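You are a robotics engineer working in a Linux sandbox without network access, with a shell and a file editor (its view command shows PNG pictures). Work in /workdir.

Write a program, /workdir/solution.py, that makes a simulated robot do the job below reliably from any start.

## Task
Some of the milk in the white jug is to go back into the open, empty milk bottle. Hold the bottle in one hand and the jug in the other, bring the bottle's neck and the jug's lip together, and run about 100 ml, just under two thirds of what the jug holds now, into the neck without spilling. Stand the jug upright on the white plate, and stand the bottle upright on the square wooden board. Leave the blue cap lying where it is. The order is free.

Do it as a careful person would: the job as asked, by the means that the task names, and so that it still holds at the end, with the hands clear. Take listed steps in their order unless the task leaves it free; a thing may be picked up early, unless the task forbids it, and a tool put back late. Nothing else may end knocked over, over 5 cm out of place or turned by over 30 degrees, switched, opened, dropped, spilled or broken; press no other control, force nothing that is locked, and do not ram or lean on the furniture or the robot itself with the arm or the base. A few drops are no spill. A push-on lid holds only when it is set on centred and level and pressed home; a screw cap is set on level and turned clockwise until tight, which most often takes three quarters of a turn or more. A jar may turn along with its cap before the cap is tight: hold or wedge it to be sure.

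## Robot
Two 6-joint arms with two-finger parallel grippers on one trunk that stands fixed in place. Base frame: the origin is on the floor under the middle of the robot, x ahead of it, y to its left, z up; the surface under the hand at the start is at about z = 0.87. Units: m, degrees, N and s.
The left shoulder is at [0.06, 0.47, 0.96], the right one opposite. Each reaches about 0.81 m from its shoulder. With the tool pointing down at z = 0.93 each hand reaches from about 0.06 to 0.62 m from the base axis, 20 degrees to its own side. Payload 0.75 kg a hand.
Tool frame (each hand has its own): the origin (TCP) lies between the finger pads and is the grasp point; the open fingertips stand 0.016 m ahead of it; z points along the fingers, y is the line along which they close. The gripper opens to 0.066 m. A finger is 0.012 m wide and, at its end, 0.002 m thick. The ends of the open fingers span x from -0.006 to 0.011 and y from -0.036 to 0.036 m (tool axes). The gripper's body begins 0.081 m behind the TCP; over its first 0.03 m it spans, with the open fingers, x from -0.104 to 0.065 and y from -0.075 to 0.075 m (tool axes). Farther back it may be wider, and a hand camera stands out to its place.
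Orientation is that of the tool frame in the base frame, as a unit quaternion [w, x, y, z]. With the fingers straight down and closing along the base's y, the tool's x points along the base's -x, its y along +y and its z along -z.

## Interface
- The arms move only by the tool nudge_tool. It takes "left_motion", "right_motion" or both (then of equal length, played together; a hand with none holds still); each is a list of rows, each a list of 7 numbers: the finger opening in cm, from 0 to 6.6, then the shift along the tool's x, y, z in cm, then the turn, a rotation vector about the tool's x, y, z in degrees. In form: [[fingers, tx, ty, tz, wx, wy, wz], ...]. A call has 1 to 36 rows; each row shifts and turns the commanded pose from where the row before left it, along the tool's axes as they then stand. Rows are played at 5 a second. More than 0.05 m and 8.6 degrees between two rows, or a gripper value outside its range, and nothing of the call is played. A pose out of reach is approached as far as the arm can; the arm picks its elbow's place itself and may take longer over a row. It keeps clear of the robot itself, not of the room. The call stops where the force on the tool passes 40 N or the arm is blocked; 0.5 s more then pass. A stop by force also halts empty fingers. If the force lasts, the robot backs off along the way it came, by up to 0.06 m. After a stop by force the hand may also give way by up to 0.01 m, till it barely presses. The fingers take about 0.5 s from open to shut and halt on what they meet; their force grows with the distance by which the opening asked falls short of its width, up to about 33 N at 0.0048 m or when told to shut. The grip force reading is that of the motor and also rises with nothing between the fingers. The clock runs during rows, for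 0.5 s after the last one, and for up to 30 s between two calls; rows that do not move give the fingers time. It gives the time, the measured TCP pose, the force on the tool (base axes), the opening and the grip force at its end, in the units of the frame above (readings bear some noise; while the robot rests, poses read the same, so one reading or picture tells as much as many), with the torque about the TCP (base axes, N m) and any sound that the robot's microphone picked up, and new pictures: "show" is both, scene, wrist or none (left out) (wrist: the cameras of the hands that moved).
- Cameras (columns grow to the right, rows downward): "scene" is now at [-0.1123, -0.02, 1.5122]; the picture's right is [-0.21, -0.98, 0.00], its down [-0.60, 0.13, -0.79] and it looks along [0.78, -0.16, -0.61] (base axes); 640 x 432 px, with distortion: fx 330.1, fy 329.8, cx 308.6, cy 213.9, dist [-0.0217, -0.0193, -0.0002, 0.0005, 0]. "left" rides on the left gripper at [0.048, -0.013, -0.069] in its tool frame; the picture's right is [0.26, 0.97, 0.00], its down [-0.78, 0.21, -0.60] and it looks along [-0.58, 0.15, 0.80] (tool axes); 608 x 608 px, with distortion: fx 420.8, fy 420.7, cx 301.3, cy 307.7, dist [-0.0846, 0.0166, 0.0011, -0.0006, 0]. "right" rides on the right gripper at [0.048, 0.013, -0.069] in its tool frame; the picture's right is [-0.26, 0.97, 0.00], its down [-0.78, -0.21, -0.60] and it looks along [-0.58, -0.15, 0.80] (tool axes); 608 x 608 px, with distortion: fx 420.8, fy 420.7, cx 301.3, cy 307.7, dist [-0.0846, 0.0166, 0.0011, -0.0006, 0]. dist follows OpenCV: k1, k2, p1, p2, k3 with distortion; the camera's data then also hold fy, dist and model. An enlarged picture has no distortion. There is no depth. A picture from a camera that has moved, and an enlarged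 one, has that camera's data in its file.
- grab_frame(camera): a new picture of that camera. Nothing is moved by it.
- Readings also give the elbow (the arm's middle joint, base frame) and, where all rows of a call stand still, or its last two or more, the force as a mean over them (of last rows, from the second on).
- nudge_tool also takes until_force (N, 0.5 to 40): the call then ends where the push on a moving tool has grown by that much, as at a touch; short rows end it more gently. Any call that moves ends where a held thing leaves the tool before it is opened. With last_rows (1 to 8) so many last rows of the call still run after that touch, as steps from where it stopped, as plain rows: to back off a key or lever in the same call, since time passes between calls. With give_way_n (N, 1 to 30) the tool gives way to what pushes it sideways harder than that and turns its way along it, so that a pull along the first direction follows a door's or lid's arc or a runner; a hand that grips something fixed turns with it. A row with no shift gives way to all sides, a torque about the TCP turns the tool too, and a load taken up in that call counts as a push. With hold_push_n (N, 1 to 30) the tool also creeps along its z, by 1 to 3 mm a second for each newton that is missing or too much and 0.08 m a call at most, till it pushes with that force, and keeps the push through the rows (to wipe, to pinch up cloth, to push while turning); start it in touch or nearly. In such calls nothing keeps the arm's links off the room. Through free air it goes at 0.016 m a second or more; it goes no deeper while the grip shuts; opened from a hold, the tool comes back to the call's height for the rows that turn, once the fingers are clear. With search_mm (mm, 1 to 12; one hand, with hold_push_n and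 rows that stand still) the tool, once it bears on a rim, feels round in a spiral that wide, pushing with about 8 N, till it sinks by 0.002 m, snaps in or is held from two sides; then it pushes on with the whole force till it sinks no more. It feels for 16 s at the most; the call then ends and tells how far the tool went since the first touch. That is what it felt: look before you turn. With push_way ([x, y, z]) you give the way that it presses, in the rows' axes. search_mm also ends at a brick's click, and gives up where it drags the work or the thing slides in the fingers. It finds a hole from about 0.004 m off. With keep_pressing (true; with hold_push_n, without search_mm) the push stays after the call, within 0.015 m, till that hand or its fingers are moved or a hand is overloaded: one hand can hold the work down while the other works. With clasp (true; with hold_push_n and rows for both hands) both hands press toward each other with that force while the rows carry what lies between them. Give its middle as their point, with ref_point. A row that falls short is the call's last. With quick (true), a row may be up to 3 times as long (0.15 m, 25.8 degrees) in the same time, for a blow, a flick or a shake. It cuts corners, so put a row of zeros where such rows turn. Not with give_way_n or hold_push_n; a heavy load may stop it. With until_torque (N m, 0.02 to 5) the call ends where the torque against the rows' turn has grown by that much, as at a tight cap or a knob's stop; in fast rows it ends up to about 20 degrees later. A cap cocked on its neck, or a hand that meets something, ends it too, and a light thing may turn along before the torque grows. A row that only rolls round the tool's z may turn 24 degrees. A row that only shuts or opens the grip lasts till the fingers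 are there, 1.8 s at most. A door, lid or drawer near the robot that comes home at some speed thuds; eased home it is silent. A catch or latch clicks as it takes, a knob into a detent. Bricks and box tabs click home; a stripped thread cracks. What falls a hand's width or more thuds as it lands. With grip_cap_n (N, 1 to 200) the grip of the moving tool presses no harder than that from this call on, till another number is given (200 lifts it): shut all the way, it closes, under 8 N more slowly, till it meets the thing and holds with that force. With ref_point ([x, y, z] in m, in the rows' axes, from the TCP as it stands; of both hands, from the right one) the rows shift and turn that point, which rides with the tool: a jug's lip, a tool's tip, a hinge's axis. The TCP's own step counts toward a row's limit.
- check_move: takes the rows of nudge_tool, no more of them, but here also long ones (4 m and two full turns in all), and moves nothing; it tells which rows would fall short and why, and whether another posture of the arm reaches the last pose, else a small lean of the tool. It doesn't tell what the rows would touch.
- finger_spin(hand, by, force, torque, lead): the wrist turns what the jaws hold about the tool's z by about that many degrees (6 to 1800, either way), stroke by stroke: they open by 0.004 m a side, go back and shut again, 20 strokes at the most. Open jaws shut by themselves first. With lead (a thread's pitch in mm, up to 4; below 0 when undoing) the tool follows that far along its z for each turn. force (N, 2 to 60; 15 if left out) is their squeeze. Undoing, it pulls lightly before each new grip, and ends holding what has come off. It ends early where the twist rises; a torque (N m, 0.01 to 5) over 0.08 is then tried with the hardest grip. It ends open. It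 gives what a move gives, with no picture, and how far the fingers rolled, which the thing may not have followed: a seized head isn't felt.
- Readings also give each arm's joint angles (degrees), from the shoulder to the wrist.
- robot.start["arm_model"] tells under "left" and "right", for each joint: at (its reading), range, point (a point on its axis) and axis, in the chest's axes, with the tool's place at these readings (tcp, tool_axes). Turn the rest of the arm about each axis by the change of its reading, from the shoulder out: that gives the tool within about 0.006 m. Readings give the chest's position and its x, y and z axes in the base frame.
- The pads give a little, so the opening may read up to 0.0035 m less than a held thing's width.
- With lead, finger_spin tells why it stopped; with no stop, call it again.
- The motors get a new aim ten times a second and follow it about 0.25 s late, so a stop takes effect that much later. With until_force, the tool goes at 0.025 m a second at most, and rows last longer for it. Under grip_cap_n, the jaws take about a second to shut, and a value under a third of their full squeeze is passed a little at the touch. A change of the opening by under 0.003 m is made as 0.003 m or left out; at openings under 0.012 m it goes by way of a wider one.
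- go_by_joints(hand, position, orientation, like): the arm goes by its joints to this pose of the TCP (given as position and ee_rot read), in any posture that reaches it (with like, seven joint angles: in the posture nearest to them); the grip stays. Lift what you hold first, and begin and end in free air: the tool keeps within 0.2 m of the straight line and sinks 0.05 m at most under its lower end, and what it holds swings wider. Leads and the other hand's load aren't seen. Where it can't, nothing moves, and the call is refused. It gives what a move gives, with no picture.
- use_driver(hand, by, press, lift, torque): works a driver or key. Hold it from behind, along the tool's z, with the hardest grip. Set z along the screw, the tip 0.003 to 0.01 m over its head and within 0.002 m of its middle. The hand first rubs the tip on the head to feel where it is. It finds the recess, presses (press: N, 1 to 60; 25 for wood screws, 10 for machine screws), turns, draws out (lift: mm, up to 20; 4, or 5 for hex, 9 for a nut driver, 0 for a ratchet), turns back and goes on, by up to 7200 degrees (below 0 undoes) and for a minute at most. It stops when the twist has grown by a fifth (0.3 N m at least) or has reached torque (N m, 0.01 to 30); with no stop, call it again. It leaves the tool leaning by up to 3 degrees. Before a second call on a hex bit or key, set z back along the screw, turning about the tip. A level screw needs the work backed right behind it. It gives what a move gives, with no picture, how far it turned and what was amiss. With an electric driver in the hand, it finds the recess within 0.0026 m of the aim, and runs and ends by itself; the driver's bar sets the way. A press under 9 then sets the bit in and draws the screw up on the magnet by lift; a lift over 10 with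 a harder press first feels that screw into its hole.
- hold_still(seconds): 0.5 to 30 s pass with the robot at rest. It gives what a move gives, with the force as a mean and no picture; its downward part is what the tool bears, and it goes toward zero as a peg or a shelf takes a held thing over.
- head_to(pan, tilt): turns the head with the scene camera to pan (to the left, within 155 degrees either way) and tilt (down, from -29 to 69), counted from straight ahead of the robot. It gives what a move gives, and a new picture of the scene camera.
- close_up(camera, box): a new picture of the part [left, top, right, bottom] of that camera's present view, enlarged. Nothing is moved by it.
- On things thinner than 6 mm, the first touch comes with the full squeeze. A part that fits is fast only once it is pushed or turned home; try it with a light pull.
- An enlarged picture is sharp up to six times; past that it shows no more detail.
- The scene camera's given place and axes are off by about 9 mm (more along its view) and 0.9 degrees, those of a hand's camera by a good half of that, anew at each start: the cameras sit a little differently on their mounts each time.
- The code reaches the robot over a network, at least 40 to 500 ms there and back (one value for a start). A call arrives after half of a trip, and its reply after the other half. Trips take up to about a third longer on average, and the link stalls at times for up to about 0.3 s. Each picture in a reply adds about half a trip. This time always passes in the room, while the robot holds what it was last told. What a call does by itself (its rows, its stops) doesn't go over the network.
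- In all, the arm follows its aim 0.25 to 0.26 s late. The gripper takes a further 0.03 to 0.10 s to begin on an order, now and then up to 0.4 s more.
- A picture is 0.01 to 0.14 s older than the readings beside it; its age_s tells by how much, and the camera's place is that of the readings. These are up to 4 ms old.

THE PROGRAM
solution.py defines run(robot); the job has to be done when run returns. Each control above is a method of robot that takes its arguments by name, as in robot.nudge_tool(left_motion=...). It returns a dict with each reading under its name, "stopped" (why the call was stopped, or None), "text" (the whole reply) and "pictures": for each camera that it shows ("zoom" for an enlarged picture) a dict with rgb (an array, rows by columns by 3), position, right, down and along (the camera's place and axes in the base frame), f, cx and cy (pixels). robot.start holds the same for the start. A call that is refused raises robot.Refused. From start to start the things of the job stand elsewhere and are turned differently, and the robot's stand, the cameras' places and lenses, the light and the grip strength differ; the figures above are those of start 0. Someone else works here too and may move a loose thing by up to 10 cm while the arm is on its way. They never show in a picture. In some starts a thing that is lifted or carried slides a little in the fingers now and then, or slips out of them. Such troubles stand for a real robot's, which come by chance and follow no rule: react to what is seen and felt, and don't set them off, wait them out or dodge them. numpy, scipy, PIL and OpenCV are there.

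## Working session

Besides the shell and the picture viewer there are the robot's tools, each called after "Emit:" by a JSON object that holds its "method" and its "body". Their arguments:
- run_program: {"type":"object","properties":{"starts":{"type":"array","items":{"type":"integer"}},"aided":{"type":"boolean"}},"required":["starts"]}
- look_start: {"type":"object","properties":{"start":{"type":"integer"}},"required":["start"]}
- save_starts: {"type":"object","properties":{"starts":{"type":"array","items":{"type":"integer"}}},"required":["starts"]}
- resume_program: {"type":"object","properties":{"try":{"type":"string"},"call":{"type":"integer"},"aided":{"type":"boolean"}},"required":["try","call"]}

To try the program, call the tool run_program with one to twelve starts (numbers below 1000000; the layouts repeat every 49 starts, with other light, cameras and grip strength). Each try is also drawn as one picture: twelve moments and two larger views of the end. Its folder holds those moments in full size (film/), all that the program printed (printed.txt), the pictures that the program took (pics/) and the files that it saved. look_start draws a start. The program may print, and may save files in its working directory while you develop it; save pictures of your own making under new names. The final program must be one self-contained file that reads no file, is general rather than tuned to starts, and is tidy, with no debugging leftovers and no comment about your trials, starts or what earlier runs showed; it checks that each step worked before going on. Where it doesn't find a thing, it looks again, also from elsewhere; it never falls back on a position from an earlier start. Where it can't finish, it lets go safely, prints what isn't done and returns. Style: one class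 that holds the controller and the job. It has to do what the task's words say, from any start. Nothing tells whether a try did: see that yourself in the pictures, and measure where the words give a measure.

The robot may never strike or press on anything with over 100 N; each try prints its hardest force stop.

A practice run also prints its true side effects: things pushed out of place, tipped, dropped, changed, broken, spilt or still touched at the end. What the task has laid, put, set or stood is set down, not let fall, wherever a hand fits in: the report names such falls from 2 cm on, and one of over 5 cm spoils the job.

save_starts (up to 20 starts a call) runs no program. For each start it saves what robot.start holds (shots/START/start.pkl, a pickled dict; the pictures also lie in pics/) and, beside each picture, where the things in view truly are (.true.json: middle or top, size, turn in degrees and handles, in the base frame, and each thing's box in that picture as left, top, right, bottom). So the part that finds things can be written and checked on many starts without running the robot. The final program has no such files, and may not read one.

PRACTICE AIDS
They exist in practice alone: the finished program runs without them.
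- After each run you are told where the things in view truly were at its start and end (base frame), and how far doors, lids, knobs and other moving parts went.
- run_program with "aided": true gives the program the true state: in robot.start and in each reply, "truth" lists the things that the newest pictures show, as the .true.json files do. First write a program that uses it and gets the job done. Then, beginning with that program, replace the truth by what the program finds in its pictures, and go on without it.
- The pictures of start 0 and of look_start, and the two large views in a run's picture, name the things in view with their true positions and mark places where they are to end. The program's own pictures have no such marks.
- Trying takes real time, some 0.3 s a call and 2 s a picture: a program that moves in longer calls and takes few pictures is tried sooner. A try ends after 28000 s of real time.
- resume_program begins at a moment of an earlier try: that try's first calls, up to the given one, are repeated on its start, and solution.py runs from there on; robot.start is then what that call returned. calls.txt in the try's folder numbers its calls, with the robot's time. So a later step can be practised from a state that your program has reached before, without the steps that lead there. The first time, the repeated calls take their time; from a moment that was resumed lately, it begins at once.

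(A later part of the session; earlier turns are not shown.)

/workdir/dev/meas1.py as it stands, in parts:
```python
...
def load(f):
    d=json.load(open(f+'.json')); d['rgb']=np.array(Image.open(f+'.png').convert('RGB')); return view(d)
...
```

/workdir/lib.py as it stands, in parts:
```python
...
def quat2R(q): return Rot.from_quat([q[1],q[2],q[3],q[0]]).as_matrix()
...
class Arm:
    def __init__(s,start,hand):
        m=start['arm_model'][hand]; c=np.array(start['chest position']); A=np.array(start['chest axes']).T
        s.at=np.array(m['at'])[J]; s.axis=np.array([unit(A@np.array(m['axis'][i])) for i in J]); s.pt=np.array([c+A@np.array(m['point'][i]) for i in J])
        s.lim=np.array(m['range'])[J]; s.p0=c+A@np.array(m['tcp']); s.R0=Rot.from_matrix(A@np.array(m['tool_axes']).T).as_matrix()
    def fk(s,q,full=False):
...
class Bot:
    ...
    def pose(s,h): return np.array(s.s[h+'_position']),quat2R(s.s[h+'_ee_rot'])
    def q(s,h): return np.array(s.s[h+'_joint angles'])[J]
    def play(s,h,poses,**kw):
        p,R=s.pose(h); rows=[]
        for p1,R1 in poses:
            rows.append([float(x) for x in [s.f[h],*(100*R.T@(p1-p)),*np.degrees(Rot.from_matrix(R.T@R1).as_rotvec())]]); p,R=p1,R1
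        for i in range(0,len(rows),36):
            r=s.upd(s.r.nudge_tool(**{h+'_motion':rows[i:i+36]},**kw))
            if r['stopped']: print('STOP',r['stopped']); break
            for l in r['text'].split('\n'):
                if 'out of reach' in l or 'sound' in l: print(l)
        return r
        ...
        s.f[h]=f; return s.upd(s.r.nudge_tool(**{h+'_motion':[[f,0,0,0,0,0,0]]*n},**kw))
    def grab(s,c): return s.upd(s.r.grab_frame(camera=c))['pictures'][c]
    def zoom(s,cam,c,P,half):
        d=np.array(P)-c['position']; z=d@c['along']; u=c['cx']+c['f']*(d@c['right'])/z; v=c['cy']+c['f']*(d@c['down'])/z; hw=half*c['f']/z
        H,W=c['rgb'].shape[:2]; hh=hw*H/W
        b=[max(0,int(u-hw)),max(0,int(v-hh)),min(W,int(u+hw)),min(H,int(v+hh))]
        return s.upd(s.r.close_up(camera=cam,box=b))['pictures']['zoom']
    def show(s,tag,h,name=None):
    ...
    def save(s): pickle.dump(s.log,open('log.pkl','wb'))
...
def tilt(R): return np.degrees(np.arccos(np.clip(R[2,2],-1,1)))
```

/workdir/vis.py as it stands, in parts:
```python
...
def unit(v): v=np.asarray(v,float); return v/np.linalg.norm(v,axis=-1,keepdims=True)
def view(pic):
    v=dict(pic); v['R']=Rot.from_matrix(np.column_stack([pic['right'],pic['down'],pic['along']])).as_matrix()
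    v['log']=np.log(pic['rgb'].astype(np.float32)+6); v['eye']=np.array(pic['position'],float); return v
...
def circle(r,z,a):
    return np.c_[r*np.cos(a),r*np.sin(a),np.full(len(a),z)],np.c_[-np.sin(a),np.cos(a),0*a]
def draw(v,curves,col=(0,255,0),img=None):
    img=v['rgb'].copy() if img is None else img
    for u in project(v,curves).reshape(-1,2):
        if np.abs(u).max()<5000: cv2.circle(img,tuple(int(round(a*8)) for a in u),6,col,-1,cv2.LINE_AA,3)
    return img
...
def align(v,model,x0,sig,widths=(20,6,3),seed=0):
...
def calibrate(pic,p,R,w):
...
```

View /workdir/dev/v.png

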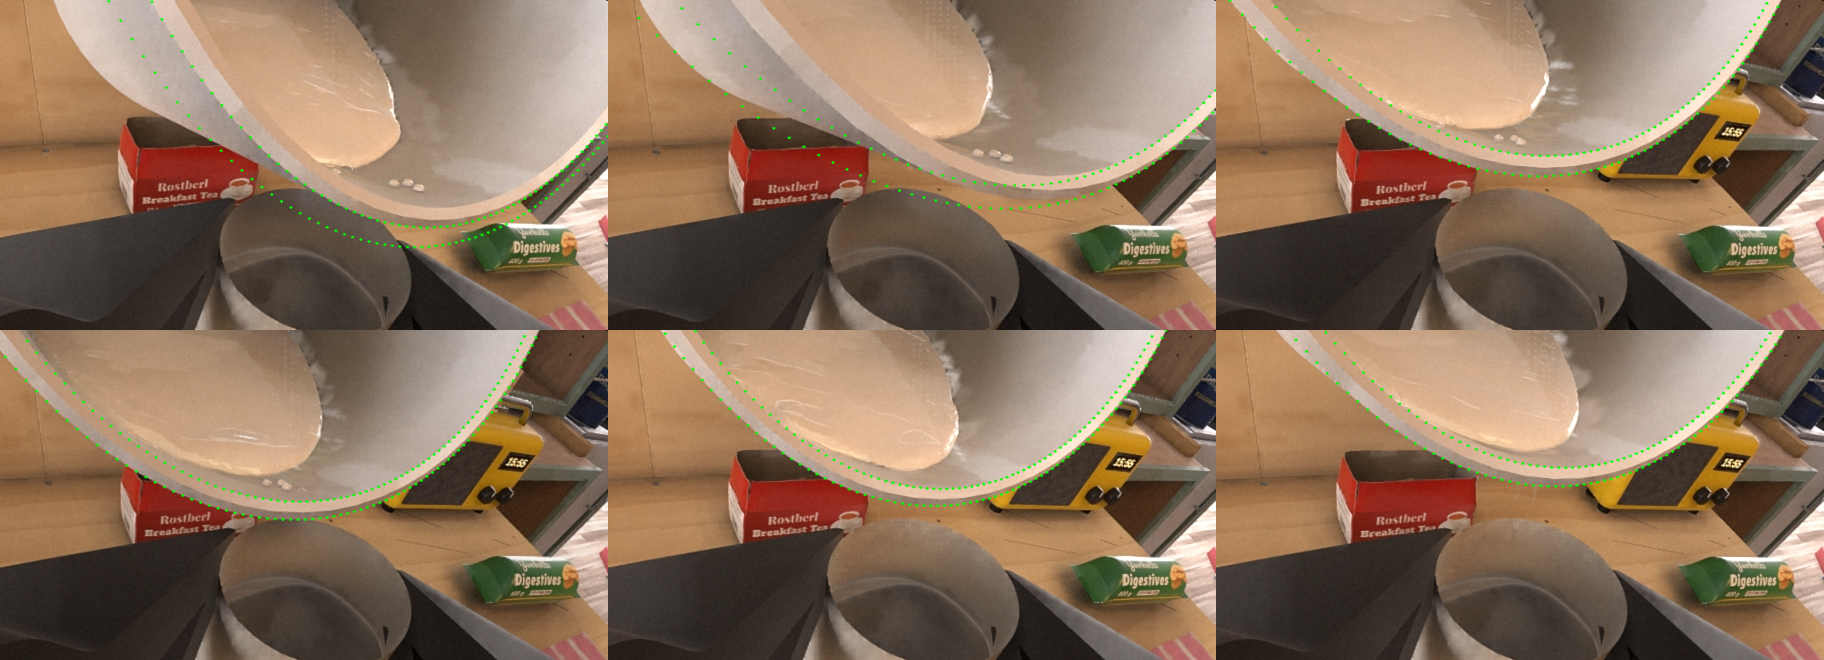

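```bash
cd /workdir && cat > dev/rim.py <<'E'
import sys; sys.path.insert(0,'/workdir'); sys.path.insert(0,'/workdir/dev')
from meas1 import load; from lib import *; from vis import *; from PIL import Image
np.set_printoptions(precision=4,suppress=True,linewidth=200)
mount,hp,hR,hn,ns,sc=pickle.load(open('dev/state.pkl','rb'))
log=pickle.load(open('runs/011_start32/log.pkl','rb'))
ims=[]
for k in (2,5,8,11,17,20):
    r=log[k]; s=log[k-1]; v=view(r['pictures']['left']); p,R=np.array(s['left_position']),quat2R(s['left_ee_rot']); v['eye']=p+R@mount['left'][0]; v['R']=R@mount['left'][1]
    n=p+R@hn
    T={t['name']:t for t in r['truth']}; J=T['plastic water jug']; B=T['milk bottle']
    Rj=rot(Z,J['yaw']-2)@rot([0,1,0],-J['tilt']-2); j=np.array(J['centre'])+Rj@[-0.0184,0,0.065]+n-(np.array(B['centre'])+[0,0,0.118])+[-0.004,-0.004,0]
    def model(x,xr):
        Q=Rj@Rot.from_rotvec([x[3],x[4],0]).as_matrix(); a=np.pi+np.linspace(-1.4,1.4,70); parts=[circle(0.05,x[7],a),circle(x[5],x[8],a),circle(x[6],0,a)]
        Qr=Rj@Rot.from_rotvec([xr[3],xr[4],0]).as_matrix(); e=Qr.T@(v['eye']-j-xr[:3]); a0=np.arctan2(e[1],e[0])%6.283
        if np.hypot(e[0],e[1])>0.056:
            h=np.arccos(0.05/np.hypot(e[0],e[1])); b=min((a0-h,a0+h),key=lambda u:abs(u-np.pi)); t=np.linspace(0.1,0.8,20); rr=0.05-0.0018*t
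            parts.append((np.c_[rr*np.cos(b),rr*np.sin(b),-0.13*t],np.tile(Z,(20,1)))); parts.append(circle(0.0471,-0.128,a0+np.linspace(-h,h,15)))
        return j+x[:3]+np.vstack([q[0] for q in parts])@Q.T,np.vstack([q[1] for q in parts])@Q.T
    best=None
    for seed in range(12):
        x,i=align(v,model,np.r_[np.random.default_rng(seed).normal(0,0.001,3),0,0,0.047,0.0485,-0.001,-0.001],[.004]*3+[.03]*2+[0.0003]*2+[0.0005]*2,(40,20,12,6,3),seed)
        if best is None or i['score']>best[1]['score']: best=x,i
    x,i=best; Q=Rj@Rot.from_rotvec([x[3],x[4],0]).as_matrix(); low=unit(-Z+Q[:,2]*Q[2,2])*0.047
    print(k,x,'%.2f'%i['score'],'lip',j+x[:3]+low-n,'tilt %.1f'%tilt(Q),J['tilt'],i['sd'][5:])
    ims.append(draw(v,model(x,x)[0])[:330])
Image.fromarray(np.vstack([np.hstack(ims[:3]),np.hstack(ims[3:])])).save('dev/v.png')
E
python3 dev/rim.py
```

```text
2 [-0.002  -0.0025  0.003  -0.0268 -0.0034  0.0485  0.0485 -0.0011 -0.    ] 0.56 lip [-0.0124 -0.0109  0.0181] tilt 65.2 63 [0.     0.     0.0001 0.0001]
5 [-0.0033 -0.0061  0.0022  0.0376 -0.0077  0.047   0.0485 -0.0011 -0.0011] 0.49 lip [-0.0136 -0.0029  0.0257] tilt 64.5 62 [0.     0.     0.0001 0.0001]
8 [-0.0017 -0.0056  0.004  -0.0026  0.009   0.0484  0.0484 -0.0014 -0.    ] 0.60 lip [0.0035 0.0025 0.0169] tilt 65.5 64 [0.0001 0.0001 0.0001 0.0001]
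11 [-0.0006 -0.0045  0.0031 -0.0222 -0.0013  0.0484  0.0484 -0.0014 -0.    ] 0.61 lip [0.0085 0.0024 0.0103] tilt 67.1 65 [0.0001 0.0001 0.0002 0.0001]
17 [-0.0015 -0.0018  0.0033 -0.045   0.003   0.0483  0.0484 -0.0014 -0.    ] 0.61 lip [ 0.0101 -0.0047  0.0111] tilt 69.8 68 [0.0001 0.0001 0.0001 0.0001]
20 [-0.0015 -0.0065  0.0034 -0.0041  0.0016  0.0483  0.0484 -0.0014 -0.    ] 0.61 lip [ 0.0081 -0.0028  0.0168] tilt 70.9 69 [0.0001 0.0001 0.0002 0.0001]
```

View /workdir/dev/v.png

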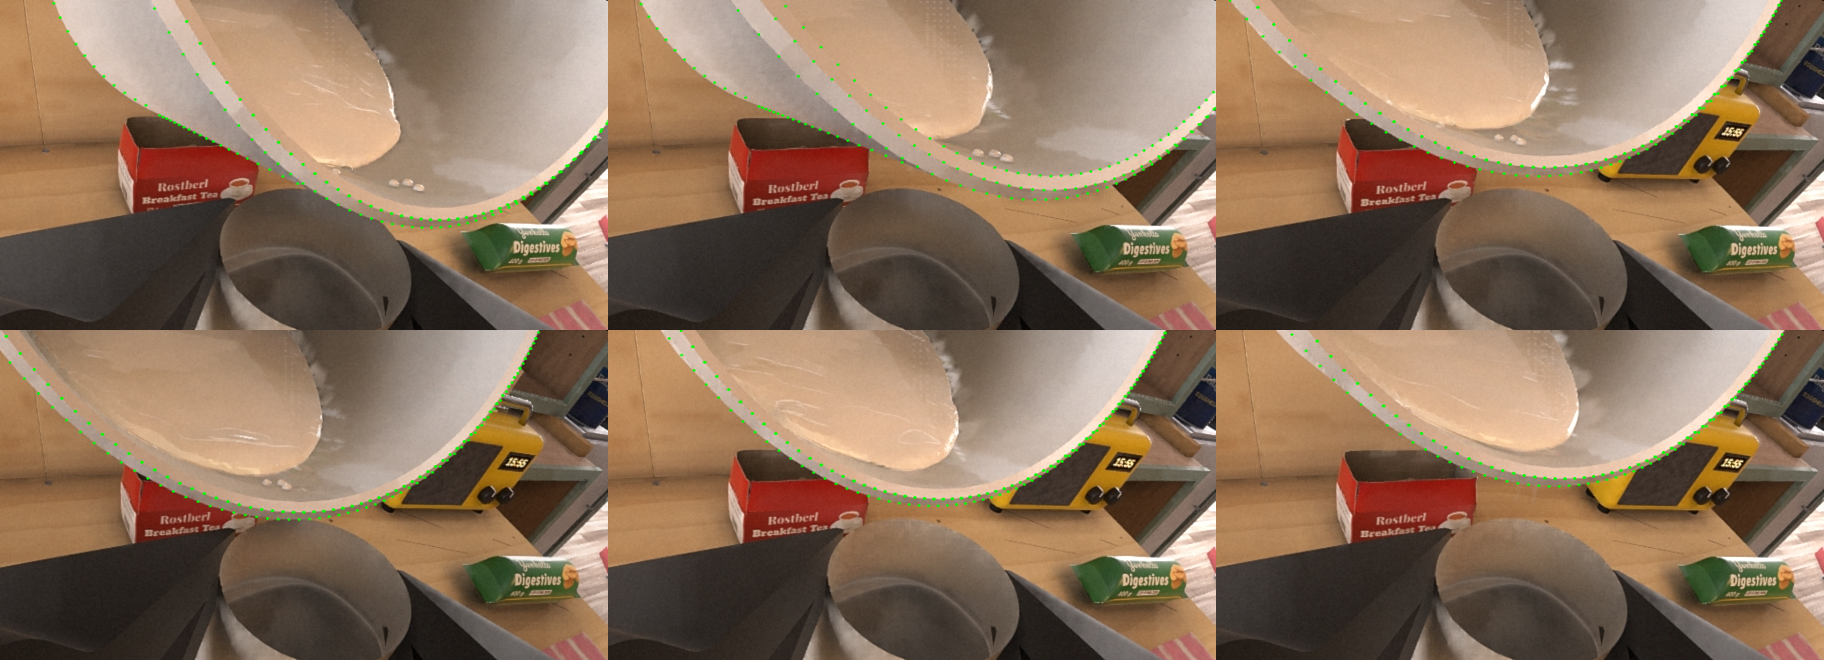

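```bash
cd /workdir
cat > core.py <<'E'
import cv2
import numpy as np
from scipy.ndimage import gaussian_filter1d

UP = np.array([0.0, 0.0, 1.0])
HANDS = ("left", "right")
JOINTS = [0, 1, 3, 4, 5, 6]            # the readings hold one joint that never turns
DEAD_BAND = np.array([0.15, 0.95, 0.3, 0.15, 0.3, 0.2])   # degrees by which friction holds each joint back

TABLE = 0.87
JUG_RADIUS, JUG_HEIGHT = 0.05, 0.13
JUG_HANDLE = np.array([(0.0479, -0.0229), (0.0673, -0.0226), (0.0759, -0.027), (0.08, -0.0357),
                       (0.08, -0.0815), (0.0769, -0.0897), (0.0703, -0.0953), (0.0479, -0.1029)])
BAR_RADIUS = 0.0053
NECK_RADIUS, BOTTLE_HEIGHT = 0.018, 0.24


def unit(v):
    v = np.asarray(v, float)
    return v / np.maximum(np.linalg.norm(v, axis=-1, keepdims=True), 1e-12)


def matrix(rotvec):
    return cv2.Rodrigues(np.asarray(rotvec, float))[0]


def rotvec(R):
    return cv2.Rodrigues(R)[0].ravel()


def turn(axis, degrees):
    return matrix(unit(axis) * np.radians(degrees))


def heading(yaw):
    return np.array([np.cos(np.radians(yaw)), np.sin(np.radians(yaw)), 0.0])


def yaw_of(v):
    return np.degrees(np.arctan2(v[1], v[0]))


def wrap(degrees):
    return (degrees + 180) % 360 - 180


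def tilt_of(R):
    return np.degrees(np.arccos(np.clip(R[2, 2], -1, 1)))


def leaning(axis):
    """The shortest turn that takes the vertical to this axis."""
    return turn(np.cross(UP, axis), np.degrees(np.arccos(np.clip(axis[2], -1, 1))))


def tool(yaw, pitch, roll=0):
    """Fingers toward yaw and pitched down; the camera is beneath them at roll 0, on top at 180."""
    z = heading(yaw) * np.cos(np.radians(pitch)) - UP * np.sin(np.radians(pitch))
    y = heading(yaw + 90)
    return np.column_stack([np.cross(y, z), y, z]) @ turn(UP, roll)


def arc(radius, z, angles):
    """Points and tangents of a level circle."""
    c, s = np.cos(angles), np.sin(angles)
    return np.c_[radius * c, radius * s, z + 0 * c], np.c_[-s, c, 0 * c]


def line(a, b, count):
    a, b = np.asarray(a, float), np.asarray(b, float)
    return np.linspace(a, b, count), np.tile(unit(b - a), (count, 1))


def joined(parts):
    return np.vstack([p for p, _ in parts]), np.vstack([t for _, t in parts])


class Core:
    def __init__(self, robot, start=None):
        start = start or robot.start
        self.robot, self.state = robot, start
        self.arm = {hand: self.read_arm_model(start, hand) for hand in HANDS}
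        self.opening = {hand: 6.6 for hand in HANDS}
        self.scene = self.view(start["pictures"]["scene"])
        self.mount = {hand: self.calibrate_camera(hand, start["pictures"][hand]) for hand in HANDS}

    # ---------------------------------------------------------------- kinematics

    def read_arm_model(self, start, hand):
        model = start["arm_model"][hand]
        origin, axes = np.array(start["chest position"]), np.array(start["chest axes"])
        return dict(at=np.array(model["at"])[JOINTS], range=np.array(model["range"])[JOINTS],
                    axis=unit(np.array(model["axis"])[JOINTS] @ axes),
                    point=origin + np.array(model["point"])[JOINTS] @ axes,
                    tcp=origin + np.array(model["tcp"]) @ axes,
                    axes=matrix(rotvec(np.array(model["tool_axes"]).dot(axes).T @ tool(0, 90).T)) @ tool(0, 90),
                    aim=self.joints(hand), sag=np.zeros(6), band=DEAD_BAND.copy(), way=np.zeros(6))

    def joints(self, hand):
        return np.array(self.state[hand + "_joint angles"])[JOINTS]

    def pose(self, hand):
        w, *v = unit(self.state[hand + "_ee_rot"])
        return np.array(self.state[hand + "_position"]), matrix(2 * np.arctan2(np.linalg.norm(v), w) * unit(v))

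    def forward(self, hand, q):
        """The tool's place and axes at these joint angles, and the Jacobian there."""
        arm, R, t, axes, points = self.arm[hand], np.eye(3), np.zeros(3), [], []
        for axis, point, angle in zip(arm["axis"], arm["point"], np.radians(q - arm["at"])):
            axes.append(R @ axis)
            points.append(R @ point + t)
            Q = matrix(axis * angle)
            R, t = R @ Q, t + R @ (point - Q @ point)
        p, axes = R @ arm["tcp"] + t, np.array(axes)
        return p, R @ arm["axes"], np.vstack([np.cross(axes, p - np.array(points)).T, axes.T])

    def inverse(self, hand, p, R, q):
        """Joint angles near q for this pose, and how far (m) they fall short of it."""
        low, high = self.arm[hand]["range"].T + [[4], [-4]]
        low[2] = 20                                         # the elbow stays bent
        weight = np.array([1, 1, 1, 0.2, 0.2, 0.2])
        q = np.array(q, float)
        for _ in range(40):
            at, axes, J = self.forward(hand, q)
            error, J = weight * np.r_[p - at, rotvec(R @ axes.T)], weight[:, None] * J
            if np.linalg.norm(error) < 1e-4:
                break
            step = np.degrees(np.linalg.solve(J.T @ J + 1e-4 * np.eye(6), J.T @ error))
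            q = np.clip(q + step * min(1, 20 / np.abs(step).max()), low, high)
        return q, np.linalg.norm(error)

    # -------------------------------------------------------------------- motion

    def call(self, control, **arguments):
        reply = getattr(self.robot, control)(**arguments)
        if "left_position" in reply:
            self.state = reply
        return reply

    def play(self, hand, aims, **options):
        """Command these joint angles one after the other; tells why the arm stopped, if it did."""
        arm, rows = self.arm[hand], []
        p, R, _ = self.forward(hand, arm["aim"])
        for aim in aims:
            p1, R1, _ = self.forward(hand, aim)
            step = np.r_[100 * R.T @ (p1 - p), np.degrees(rotvec(R.T @ R1))]
            parts = int(max(np.linalg.norm(step[:3]) / 4.8, np.linalg.norm(step[3:]) / 8.4)) + 1
            for k in range(parts):
                shift = matrix(np.radians(step[3:]) * k / parts).T @ step[:3]
                rows.append([self.opening[hand], *map(float, np.r_[shift, step[3:]] / parts)])
            p, R = p1, R1
        arm["aim"] = aims[-1]
        for first in range(0, len(rows), 36):
            reply = self.call("nudge_tool", **{hand + "_motion": rows[first:first + 36]}, **options)
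            if reply["stopped"]:
                arm.update(aim=self.joints(hand), way=np.zeros(6))
                return reply["stopped"]
        return None

    def follow(self, hand, path, learn=True):
        """Drive through joint angles, leading each joint by what its friction and its load take away."""
        arm, start = self.arm[hand], self.exact_joints(hand)
        anchor, way, aims = start, np.zeros(6), []
        for q in path:
            moves = np.abs(q - anchor) > 0.07
            way, anchor = np.where(moves, np.sign(q - anchor), way), np.where(moves, q, anchor)
            aims.append(q + arm["sag"] + arm["band"] * way)
        stopped = self.play(hand, aims)
        if learn and not stopped:
            error = np.clip(path[-1] - self.exact_joints(hand), -1, 1) * np.abs(way) * [0.7, 1, 0.7, 0.5, 0.5, 0.5]
            share = 0.5 * ((way * arm["way"] < 0) & (np.abs(path[-1] - start).max() < 6))
            arm["band"] = np.clip(arm["band"] + share * error * way, 0.3 * DEAD_BAND, 2 * DEAD_BAND)
            arm["sag"] = np.clip(arm["sag"] + (1 - share) * error, -3, 3)
            arm["way"] = np.where(way != 0, way, arm["way"])
        return stopped

    def exact_joints(self, hand):
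        """The joint readings, refined by the finer reading of the tool's place."""
        q = self.joints(hand)
        p, _, J = self.forward(hand, q)
        J = J[:3]
        return q + np.degrees(J.T @ np.linalg.solve(J @ J.T + 1e-3 * np.eye(3), self.pose(hand)[0] - p))

    def straight(self, hand, q, p, R, step=0.03, angle=7, about=(0, 0, 0)):
        """Joint angles that take the tool's point `about` along a line to the pose; None if out of reach."""
        p0, R0, _ = self.forward(hand, q)
        spin, a, b = rotvec(R0.T @ R), p0 + R0 @ about, p + R @ about
        count = int(max(np.linalg.norm(p - p0) / step, np.degrees(np.linalg.norm(spin)) / angle)) + 1
        path = []
        for t in np.arange(1, count + 1) / count:
            Q = R0 @ matrix(spin * t)
            q, short = self.inverse(hand, a + (b - a) * t - Q @ about, Q, q)
            if short > 0.004:
                return None
            path.append(q)
        return path

    def go(self, hand, p, R, within=None, **pace):
        """Move in a straight line, and correct what is left over `within`."""
        for _ in range(4):
            path = self.straight(hand, self.exact_joints(hand), p, R, **pace)
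            if path is None:
                raise RuntimeError("the %s hand cannot reach %s" % (hand, np.round(p, 2)))
            stopped = self.follow(hand, path)
            if stopped:
                raise RuntimeError("the %s hand was stopped: %s" % (hand, stopped))
            if within is None or np.linalg.norm(self.pose(hand)[0] - p) < within:
                return

    def swing(self, hand, goal):
        """Move by the joints, through free air."""
        q = self.exact_joints(hand)
        count = int(np.abs((goal - q) * [2.5, 2.5, 2, 1, 1, 1]).max() / 7) + 1
        stopped = self.follow(hand, list(np.linspace(q, goal, count + 1)[1:]))
        if stopped:
            raise RuntimeError("the %s hand was stopped: %s" % (hand, stopped))

    def grip(self, hand, opening, rows=4, **options):
        """Set the fingers (cm) with the joints' springs relaxed, so that the arm does not creep."""
        self.opening[hand] = opening
        return self.play(hand, [self.exact_joints(hand) + self.arm[hand]["sag"]] * rows, **options)

    # ------------------------------------------------------------------- cameras

    @staticmethod
    def view(picture):
        axes = np.column_stack([picture["right"], picture["down"], picture["along"]])
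        u, _, vt = np.linalg.svd(axes)
        return dict(picture, eye=np.array(picture["position"], float), axes=u @ vt,
                    log=np.log(picture["rgb"].astype(np.float32) + 6))

    def hand_view(self, hand, picture):
        """A hand camera's picture with its calibrated place, and with the fingers masked."""
        (p, R), (eye, axes) = self.pose(hand), self.mount[hand]
        view = dict(self.view(picture), eye=p + R @ eye, axes=R @ axes)
        view["hidden"] = np.zeros(view["log"].shape[:2], np.uint8)
        half = self.state[hand + "_width"] / 2
        for side in (-1, 1):
            corners = np.array([(0.009, half + 0.003, 0.016), (0.009, half, 0.016), (-0.002, half, 0.016),
                                (0.02, half + 0.025, -0.04), (0.02, half + 0.004, -0.04),
                                (-0.021, half + 0.004, -0.04), (-0.021, half + 0.025, -0.04)]) * [1, side, 1]
            hull = cv2.convexHull(np.clip(self.project(view, p + corners @ R.T), -9000, 9000).astype(np.int32))
            cv2.fillConvexPoly(view["hidden"], hull, 1)
        view["hidden"] = cv2.dilate(view["hidden"], np.ones((9, 9), np.uint8))
        return view

    def look(self, hand):
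        return self.hand_view(hand, self.call("grab_frame", camera=hand)["pictures"][hand])

    def zoom(self, camera, view, point, half):
        """An enlarged picture that reaches `half` metres to either side of a point."""
        rows, columns = view["log"].shape[:2]
        size = np.array([columns, rows])
        reach = np.minimum(half * view["f"] / np.linalg.norm(point - view["eye"]) * size / columns, size / 2)
        middle = np.clip(self.project(view, point), reach, size - reach)
        box = [int(round(x)) for x in (*(middle - reach), *(middle + reach))]
        picture = self.call("close_up", camera=camera, box=box)["pictures"]["zoom"]
        return dict(self.view(picture), eye=view["eye"], axes=view["axes"])

    @staticmethod
    def project(view, points):
        d = (np.asarray(points) - view["eye"]) @ view["axes"]
        x, y = (d[..., k] / np.maximum(d[..., 2], 1e-3) for k in (0, 1))
        if view.get("dist") is not None:
            k1, k2, p1, p2 = view["dist"][:4]
            r2 = np.minimum(x * x + y * y, 1.8)
            s = 1 + k1 * r2 + k2 * r2 ** 2
            x, y = x * s + 2 * p1 * x * y + p2 * (r2 + 2 * x * x), y * s + p1 * (r2 + 2 * y * y) + 2 * p2 * x * y
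        return np.stack([view["cx"] + view["f"] * x, view["cy"] + view.get("fy", view["f"]) * y], -1)

    @staticmethod
    def sample(image, pixels):
        flat = pixels.astype(np.float32).reshape(len(pixels), -1, 2)
        values = cv2.remap(image, flat[..., 0], flat[..., 1], cv2.INTER_LINEAR, borderMode=cv2.BORDER_REPLICATE)
        return values.reshape(pixels.shape[:-1] + image.shape[2:])

    def calibrate_camera(self, hand, picture):
        """Where the camera truly sits on the hand, from where it sees the open fingertips."""
        (p, R), view = self.pose(hand), self.view(picture)
        view.update(eye=R.T @ (view["eye"] - p), axes=R.T @ view["axes"])
        half, edges = self.state[hand + "_width"] / 2, []
        for side in (-1, 1):
            for a, b, count in (((0.0129, half + 0.0105, -0.005), (0.0089, half + 0.0031, 0.0135), 14),
                                ((0.0072, half, 0.015), (0.0004, half, 0.015), 10),
                                ((-0.0015, half + 0.0001, 0.0135), (-0.0117, half + 0.0029, -0.015), 14)):
                ends = np.array([a, b]) * [1, side, 1]
                edges.append(line(*ends[::side], count))
        P, T = joined(edges)
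        outward = 0.0015 * unit(np.cross(P - view["eye"], T))
        bright = cv2.GaussianBlur(view["log"].max(2), (0, 0), 2)
        bright = np.minimum(bright, np.percentile(bright, 70) - 0.4)
        rng, best, spread = np.random.default_rng(0), np.zeros(3), np.eye(3) * 0.005 ** 2
        for _ in range(8):
            shifts = np.vstack([best, rng.multivariate_normal(best, spread, 4000)])
            out, inside = (self.sample(bright, self.project(view, P + k * outward - shifts[:, None])) for k in (1, -1))
            merit = np.tanh((out - inside) / 0.4).mean(1) - 0.002 * ((shifts / 0.004) ** 2).sum(1)
            elite = shifts[np.argsort(-merit)[:40]]
            best, spread = elite[0], np.cov(elite.T) + 0.1 * spread
        view["eye"] = view["eye"] + best
        at, axes, _ = self.fit(view, lambda eye: (P, T), np.zeros(3), np.eye(3), 0.004, 0.3, pivot=view["eye"], reach=15)
        return axes.T @ (view["eye"] - at), axes.T @ view["axes"]

    # ------------------------------------------------------------ outline fitting

    def edge_table(self, view, P, T, reach, blur):
        """The edge strength across each point of an outline, within `reach` pixels."""
        uv = self.project(view, P)
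        along = unit(self.project(view, P + 1e-4 * T) - uv)
        across = np.c_[along[:, 1], -along[:, 0]]
        offsets = np.arange(-reach, reach + 1e-6, blur / 2)
        grid = uv[:, None] + offsets[:, None] * across[:, None]
        shades = np.mean([self.sample(view["log"], grid + k * along[:, None]) for k in range(-3, 4)], 0)
        strength = 2 * np.linalg.norm(gaussian_filter1d(shades, 2, axis=1, order=1, mode="nearest"), axis=2)
        size = np.array(view["log"].shape[1::-1])
        seen = ((grid > 2) & (grid < size - 3)).all(2)
        if "hidden" in view:
            seen &= self.sample(view["hidden"], grid) == 0
        return uv, across, offsets, strength * seen, seen[:, len(offsets) // 2]

    def align(self, view, model, count, reach, rng, x):
        """Move `count` parameters, each of unit spread, till model(x, x_seen) lies on the picture's edges."""
        score = 0.0
        while True:
            x0, blur = x, max(1.0, reach / 12)
            P, T = model(x0, x0)
            uv, across, offsets, strength, seen = self.edge_table(view, P, T, reach, blur)
            if seen.sum() < 20:
                return x, 0.0
            J = 1e3 * np.column_stack([((self.project(view, model(x0 + 1e-3 * e, x0)[0]) - uv) * across).sum(1)
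                                       for e in np.eye(count)])
            merit, rows, step = strength / (strength + 0.03), np.arange(len(P)), np.zeros(count)
            merit[:, [0, -1]] = 0
            if reach > 3:
                spread = np.linalg.inv(np.eye(count) + J[seen].T @ J[seen] / seen.sum() / (reach / 3) ** 2)
                for _ in range(7):
                    steps = step + rng.standard_normal((1200, count)) @ np.linalg.cholesky(spread).T
                    steps[0] = step
                    cells = np.clip(np.rint((steps @ J.T + reach) * 2 / blur), 0, len(offsets) - 1).astype(int)
                    total = merit[rows, cells].sum(1) - 0.5 * ((steps + x0) ** 2).sum(1)
                    elite = steps[np.argsort(-total)[:30]]
                    step, spread = elite[:6].mean(0), np.cov(elite.T) + 0.1 * spread
            before, middle, after = strength[:, :-2], strength[:, 1:-1], strength[:, 2:]
            peaks = offsets[1:-1] + blur / 4 * (before - after) / np.minimum(before - 2 * middle + after, -1e-9)
            worth = ((middle >= before) & (middle > after)) * merit[:, 1:-1] ** 2
            for _ in range(6):
                weights = worth / (1 + ((peaks - (J @ step)[:, None]) / blur) ** 2) ** 2
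                nearest = weights.argmax(1)
                w = weights[rows, nearest]
                pull = J.T @ (w * np.where(w > 0, peaks[rows, nearest], 0)) / blur ** 2
                step = np.linalg.solve(J.T @ (J * w[:, None]) / blur ** 2 + np.eye(count), pull - x0)
            x = x0 + step
            if reach <= 3:
                return x, w[seen].mean()
            reach = 3 if reach < 9 else reach / 2.5

    def fit(self, view, outline, p, R, shift, lean, spin=0.0, pivot=None, reach=40, tries=1, good=1.0):
        """The pose near (p, R) at which a thing's outline lies on the picture's edges, and how well (0 to 1).

        shift (m), lean (degrees, about the pivot) and spin (about its own axis) say how far off (p, R) may be.
        """
        pivot = p if pivot is None else pivot
        spread = np.r_[np.ones(3) * shift, np.radians([lean, lean, lean, spin])]
        shapes = {}

        def place(x):
            Q = matrix((x * spread)[3:6])
            return pivot + Q @ (p - pivot) + (x * spread)[:3], Q @ R @ matrix(UP * x[6] * spread[6])

        def model(x, x_seen):
            if x_seen.tobytes() not in shapes:
                at, axes = place(x_seen)
                shapes[x_seen.tobytes()] = outline(axes.T @ (view["eye"] - at))
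            (P, T), (at, axes) = shapes[x_seen.tobytes()], place(x)
            return at + P @ axes.T, T @ axes.T

        rng, best = np.random.default_rng(0), (-np.inf, None, 0.0)
        for attempt in range(tries):
            x, score = self.align(view, model, 7, reach, rng, rng.standard_normal(7) * (0.7 if attempt else 0))
            best = max(best, (score - 0.002 * x @ x, x, score), key=lambda entry: entry[0])
            if best[0] > good:
                break
        return (*place(best[1]), best[2])

    @staticmethod
    def jug_outline(eye):
        """The jug's edges as seen from `eye`; the origin is the middle of the rim, x points to the handle."""
        toward, distance = np.arctan2(eye[1], eye[0]), np.hypot(eye[0], eye[1])
        angles, parts = np.linspace(0, 2 * np.pi, 72, endpoint=False), []
        outward = distance * np.cos(angles - toward) - JUG_RADIUS
        outer, inner = 1.5 * eye[2] + 1.2 * outward > 0, 1.5 * eye[2] - 1.2 * outward > 0
        clear = (outward > 0) | (eye[2] > 0.004)
        parts.append(arc(JUG_RADIUS, -0.0012, angles[(outer | (outward > 0)) & clear]))
        parts.append(arc(JUG_RADIUS - 0.0015, 0, angles[(outer | inner) & clear]))
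        parts.append(arc(JUG_RADIUS - 0.003, -0.0012, angles[inner & (eye[2] > 0.004)]))
        if distance > 1.1 * JUG_RADIUS:
            half = np.arccos(JUG_RADIUS / distance)
            parts.append(arc(0.0471, -0.129, toward + np.linspace(0.3 - half, half - 0.3, 30)))
            for side in (-half, half):
                out = heading(np.degrees(toward + side))
                parts.append(line(0.0499 * out - 0.007 * UP, 0.0484 * out - 0.117 * UP, 25))
        corners = np.insert(JUG_HANDLE, 1, 0, axis=1)
        lengths = np.r_[0, np.cumsum(np.linalg.norm(np.diff(corners, axis=0), axis=1))]
        stations = np.linspace(0.008, lengths[-1] - 0.008, 24)
        behind, middle, ahead = (np.column_stack([np.interp(stations + d, lengths, c) for c in corners.T])
                                 for d in (-0.004, 0, 0.004))
        along = unit(ahead - behind)
        for side in (-1, 1):
            edge = middle + side * BAR_RADIUS * unit(np.cross(along, eye - middle))
            sight = edge + np.linspace(0, 0.2, 40)[:, None, None] * unit(eye - edge)
            covered = (np.hypot(sight[..., 0], sight[..., 1]) < JUG_RADIUS) & (np.abs(sight[..., 2] + 0.065) < 0.065)
            seen = ~covered.any(0) & (np.abs((along * unit(eye - middle)).sum(1)) < 0.85)
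            parts.append((edge[seen], along[seen]))
        return joined(parts)

    @staticmethod
    def neck_outline(eye):
        """The bottle's mouth, which is the origin, and the sides of the neck below it."""
        toward, half = yaw_of(eye), np.degrees(np.arccos(min(NECK_RADIUS / np.hypot(eye[0], eye[1]), 1)))
        sides = [NECK_RADIUS * heading(toward + side) for side in (-half, half)]
        return joined([arc(NECK_RADIUS, 0, np.linspace(0, 2 * np.pi, 64, endpoint=False))]
                      + [line(s - 0.002 * UP, s - 0.012 * UP, 6) for s in sides])
E
cat > dev/util.py <<'E'
import sys; sys.path.insert(0,'/workdir'); sys.path.insert(0,'/workdir/dev')
import pickle, json, time, glob, numpy as np, cv2
from PIL import Image
from core import *
np.set_printoptions(precision=4,suppress=True,linewidth=200)
def draw(v,P,img=None,col=(0,255,0)):
    img=v['rgb'].copy() if img is None else img
    if 'hidden' in v and img is not None: img[cv2.morphologyEx(v['hidden'],cv2.MORPH_GRADIENT,np.ones((2,2)))>0]=(0,0,255)
    for u in Core.project(v,P).reshape(-1,2):
        if np.abs(u).max()<5000: cv2.circle(img,tuple(int(round(a*8)) for a in u),7,col,-1,cv2.LINE_AA,3)
    return img
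def over(v,o,p,R,**k): return draw(v,p+o(R.T@(v['eye']-p))[0]@R.T,**k)
def sheet(ims,cols,sc=1,out='/workdir/dev/v.png'):
    ims=[cv2.resize(i,None,fx=sc,fy=sc,interpolation=cv2.INTER_AREA) for i in ims]; h=max(i.shape[0] for i in ims); w=max(i.shape[1] for i in ims)
    M=np.zeros((h*((len(ims)+cols-1)//cols),w*cols,3),np.uint8)
    for k,i in enumerate(ims): M[k//cols*h:k//cols*h+i.shape[0],k%cols*w:k%cols*w+i.shape[1]]=i
    Image.fromarray(M).save(out)
def truth(s): return {t['name']:t for t in json.load(open(f'/workdir/shots/{s%49}/pics/000_scene.true.json'))['things']}
def jugpose(J): R=turn(UP,J['yaw'])@turn([0,1,0],-J['tilt']); return np.array(J['centre'])+R@[-0.0184,0,0.065],R
E
cat > dev/t2.py <<'E'
from util import *
import vis, lib
for s in range(0,49,8):
    st=pickle.load(open(f'shots/{s}/start.pkl','rb')); t=time.time(); c=Core(None,st); t=time.time()-t
    print(s,'%.2f'%t,[(1000*(c.mount[h][0]-vis.calibrate(st['pictures'][h],*c.pose(h),st[h+'_width'])[0])).round(1) for h in HANDS],c.forward('left',c.joints('left'))[0]-c.pose('left')[0],rotvec(c.forward('left',c.joints('left'))[1].T@c.pose('left')[1]))
ims=[]
for run in ('010_start32','008_start20'):
    log=pickle.load(open(f'runs/{run}/log.pkl','rb')); c=Core(None,log[0]); n=0
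    for k,r in enumerate(log):
        if 'left_position' in r: c.state=r
        if k and 'right' in r.get('pictures',{}) and (run[:3]=='010' or k>26):
            J=[t for t in r['truth'] if t['name']=='plastic water jug'][0]
            if J['tilt']>5: continue
            v=c.hand_view('right',r['pictures']['right']); p,R=jugpose(J); t=time.time()
            p1,R1,sc=c.fit(v,c.jug_outline,p,R,0.007,3,2,pivot=c.pose('right')[0],reach=80,tries=6); n+=1
            print(run,k,p1-p,np.degrees(rotvec(R1@R.T)),'%.2f'%sc,'%.2fs'%(time.time()-t)); ims.append(over(v,c.jug_outline,p1,R1))
sheet(ims[:10],5,0.62)
E
python3 dev/t2.py
```

```text
0 0.60 [array([ 0.1, -0. ,  0. ]), array([0.1, 0. , 0.1])] [-0.0003  0.0002 -0.0004] [-0.0003 -0.0016 -0.0007]
8 0.58 [array([ 0.1, -0. ,  0. ]), array([0.1, 0. , 0. ])] [ 0.     -0.0004 -0.0004] [-0.0002  0.     -0.001 ]
16 0.58 [array([ 0.1, -0. ,  0. ]), array([0.1, 0. , 0.1])] [0.0001 0.0005 0.0001] [-0.0003 -0.0001  0.0014]
24 0.57 [array([0.1, 0. , 0. ]), array([0.1, 0. , 0.1])] [-0.0002 -0.0002  0.0001] [ 0.0001 -0.0003 -0.0012]
32 0.59 [array([ 0.1, -0. ,  0. ]), array([0.1, 0. , 0.1])] [0.     0.     0.0001] [ 0.0003 -0.0019 -0.0012]
40 0.59 [array([0.1, 0.1, 0. ]), array([0.1, 0. , 0. ])] [ 0.0002 -0.0003 -0.0003] [ 0.     -0.0001 -0.0009]
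48 0.61 [array([0.1, 0. , 0. ]), array([0.1, 0. , 0.1])] [ 0.0002 -0.0001  0.0002] [0.0002 0.0014 0.0004]
010_start32 2 [-0.0052  0.0103  0.0048] [ 3.7026 -0.2017  1.6429] 0.54 0.53s
010_start32 6 [ 0.0087 -0.0113  0.0102] [ 0.6701 -2.7464 -2.3671] 0.61 0.49s
010_start32 9 [ 0.0056 -0.0086 -0.0113] [-1.5365 -1.4794 -1.6489] 0.21 0.41s
010_start32 13 [ 0.0026 -0.011   0.0028] [ 0.3166 -1.6566 -0.6123] 0.48 0.32s
010_start32 15 [ 0.0048 -0.0061  0.0005] [-1.5644 -1.0479 -0.7325] 0.34 0.34s
008_start20 28 [-0.0011  0.0057 -0.0007] [2.3098 1.8579 0.6248] 0.46 0.49s
008_start20 31 [0.0029 0.0017 0.0101] [ 2.962  -1.0789  0.5648] 0.37 0.37s
008_start20 34 [ 0.0049 -0.0003  0.0097] [ 3.1926 -0.9213 -0.4451] 0.44 0.34s
008_start20 36 [ 0.0035 -0.0008  0.0089] [ 3.2255 -1.018   2.0571] 0.46 0.33s
008_start20 41 [ 0.0037 -0.0007  0.0077] [4.1693 0.1667 1.5634] 0.44 0.34s
```

View /workdir/dev/v.png

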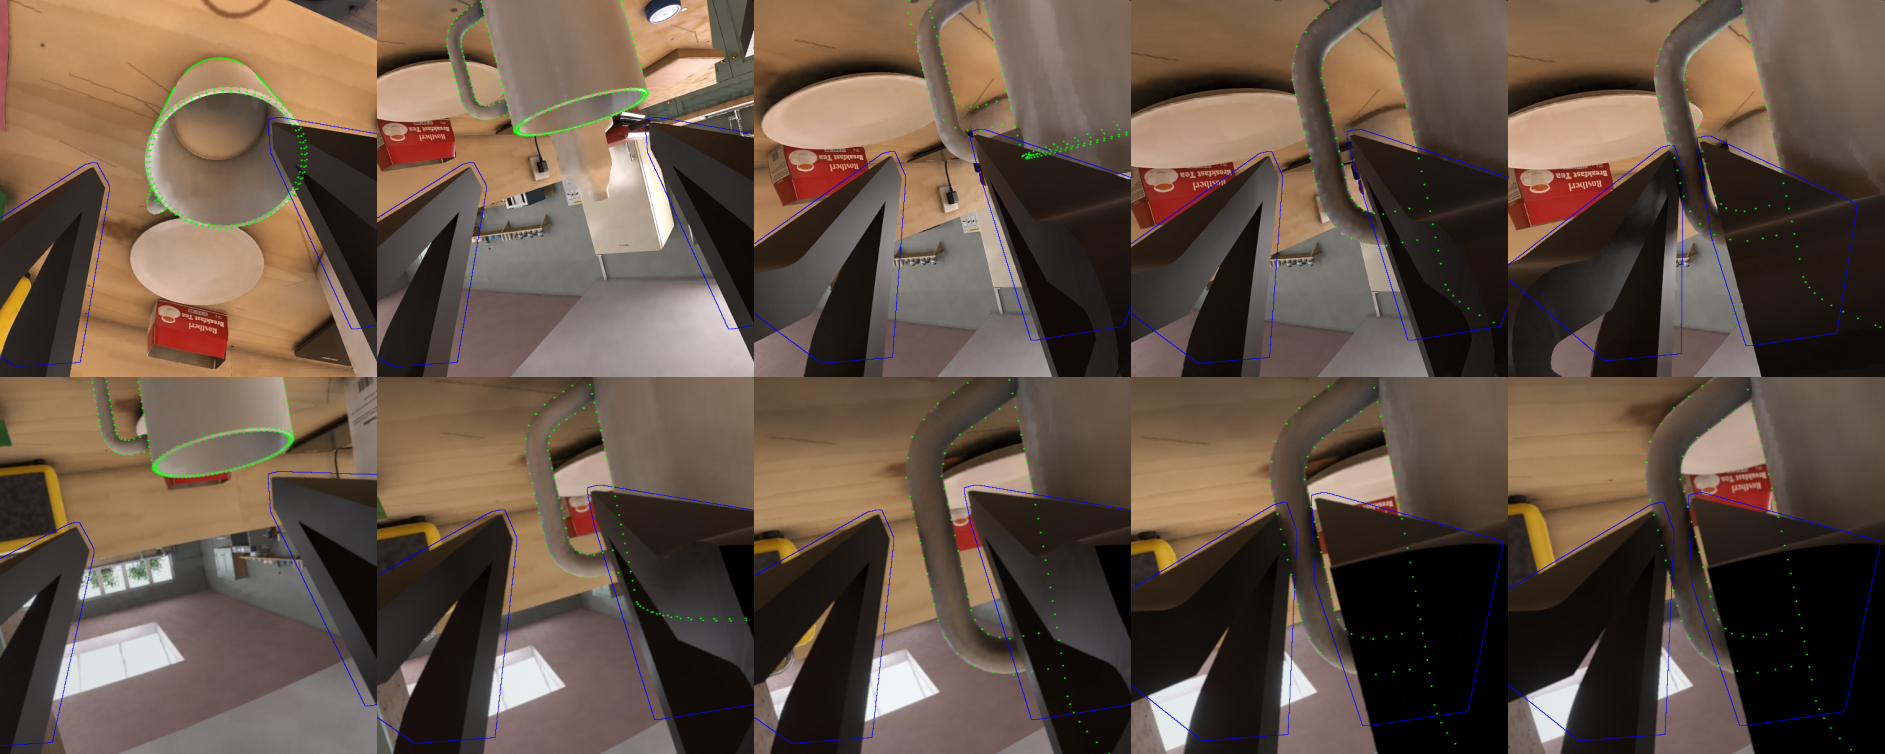

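```bash
cd /workdir && python3 - <<'E'
s=open('core.py').read()
old=s[s.index("            corners = np.array([(0.009, half + 0.003"):s.index("        view[\"hidden\"] = cv2.dilate")]
new='''            corners = np.array([(0.009, half + 0.003, 0.016), (0.009, half, 0.016), (-0.002, half, 0.016),
                                (0.015, half + 0.015, -0.015), (-0.012, half + 0.003, -0.015)]) * [1, side, 1]
            uv = self.project(view, p + corners @ R.T)
            uv[3:] += 9 * (uv[3:] - uv[[0, 2]])
            cv2.fillConvexPoly(view["hidden"], cv2.convexHull(np.clip(uv, -9000, 9000).astype(np.int32)), 1)
'''
open('core.py','w').write(s.replace(old,new))
E
cat > dev/t3.py <<'E'
from util import *
import core
from scipy.optimize import least_squares
V=[]
for run in ('010_start32','008_start20'):
    log=pickle.load(open(f'runs/{run}/log.pkl','rb')); c=Core(None,log[0])
    for k,r in enumerate(log):
        if 'left_position' in r: c.state=r
        if k>2 and 'right' in r.get('pictures',{}) and (run[:3]=='010' or k>26):
            J=[t for t in r['truth'] if t['name']=='plastic water jug'][0]
            if J['tilt']>5: continue
            v=c.hand_view('right',r['pictures']['right']); p,R=jugpose(J)
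            V.append([v,*c.fit(v,c.jug_outline,p+([0.004,-0.009,0.005] if run[:3]=='010' else [0.003,0,0.008]),R,0.004,3,2,pivot=c.pose('right')[0],reach=60,tries=12)])
for s in (1,2,8,10,21,29,30,36):
    log=pickle.load(open(f'runs/009_start{s}/log.pkl','rb')); v=c.view(log[1]['pictures']['zoom']); p,R=jugpose(truth(s)['plastic water jug'])
    V.append([v,*c.fit(v,c.jug_outline,p,R,0.012,1,2,reach=80,tries=4)])
print([round(x[3],2) for x in V])
H0=core.JUG_HANDLE.copy(); n=len(V)
def hpts(H,rad,eye):
    C=np.insert(H,1,0,axis=1); L=np.r_[0,np.cumsum(np.linalg.norm(np.diff(np.insert(H0,1,0,axis=1),axis=0),axis=1))]; s=np.linspace(0.006,L[-1]-0.006,60)
    f=lambda d:np.column_stack([np.interp(s+d,L,x) for x in C.T]); m=(f(-0.002)+f(0)+f(0.002))/3; t=unit(f(0.004)-f(-0.004)); nn=unit(np.cross(t,eye-m)); return np.vstack([m+rad*nn,m-rad*nn]),np.vstack([t,t])
x=np.zeros(17+6*n)
def pts(x,k):
    v,p,R,_=V[k]; y=x[17+6*k:23+6*k]; p1,R1=p+y[:3],matrix(y[3:])@R; e=R.T@(v['eye']-p)
    core.JUG_HANDLE=H0; P,T=BODY[k]; Ph,Th=hpts(H0+x[:16].reshape(-1,2),BAR_RADIUS+x[16],R1.T@(v['eye']-p1))
    return p1+np.vstack([P,Ph[VIS[k]]])@R1.T,np.vstack([T,Th[VIS[k]]])@R1.T
BODY=[];VIS=[]
for v,p,R,_ in V:
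    e=R.T@(v['eye']-p); P,T=c.jug_outline(e); b=np.hypot(P[:,0],P[:,1])<0.0501; BODY.append((P[b],T[b])); Ph,Th=hpts(H0,BAR_RADIUS,e)
    w=Ph+np.linspace(0,0.2,40)[:,None,None]*unit(e-Ph); VIS.append(~((np.hypot(w[...,0],w[...,1])<0.052)&(abs(w[...,2]+0.065)<0.065)).any(0)&(abs((Th*unit(e-Ph)).sum(1))<0.8))
for reach in (16,12,8,6,4,4):
    O=[]
    for k in range(n):
        P,T=pts(x,k); uv,ac,off,st,seen=c.edge_table(V[k][0],P,T,reach,1.3); w=st/(st+0.03)/(1+(off/(reach/2))**2); j=w.argmax(1); O.append((uv+ac*off[j][:,None],ac,w.max(1)*seen*(V[k][3]>0.3)))
    def res(x): return np.concatenate([((c.project(V[k][0],pts(x,k)[0])-O[k][0])*O[k][1]).sum(1)*O[k][2] for k in range(n)]+[x[:17]/0.001,x[17:]/np.tile([.003]*3+[.02]*3,n)])
    x=least_squares(res,x,loss='soft_l1',x_scale=0.001,max_nfev=8).x
print((H0+x[:16].reshape(-1,2)).round(4).tolist(),BAR_RADIUS+x[16])
sheet([draw(V[k][0],pts(x,k)[0]) for k in range(12)],4,0.75)
E
python3 dev/t3.py
```

```text
[np.float64(0.61), np.float64(0.46), np.float64(0.48), np.float64(0.54), np.float64(0.46), np.float64(0.36), np.float64(0.45), np.float64(0.54), np.float64(0.49), np.float64(0.57), np.float64(0.57), np.float64(0.6), np.float64(0.57), np.float64(0.52), np.float64(0.6), np.float64(0.61), np.float64(0.53)]
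[[0.0479, -0.0241], [0.0679, -0.0229], [0.0759, -0.0271], [0.0799, -0.0351], [0.08, -0.0824], [0.0771, -0.0899], [0.071, -0.0952], [0.0481, -0.1036]] 0.005371297997680893
```

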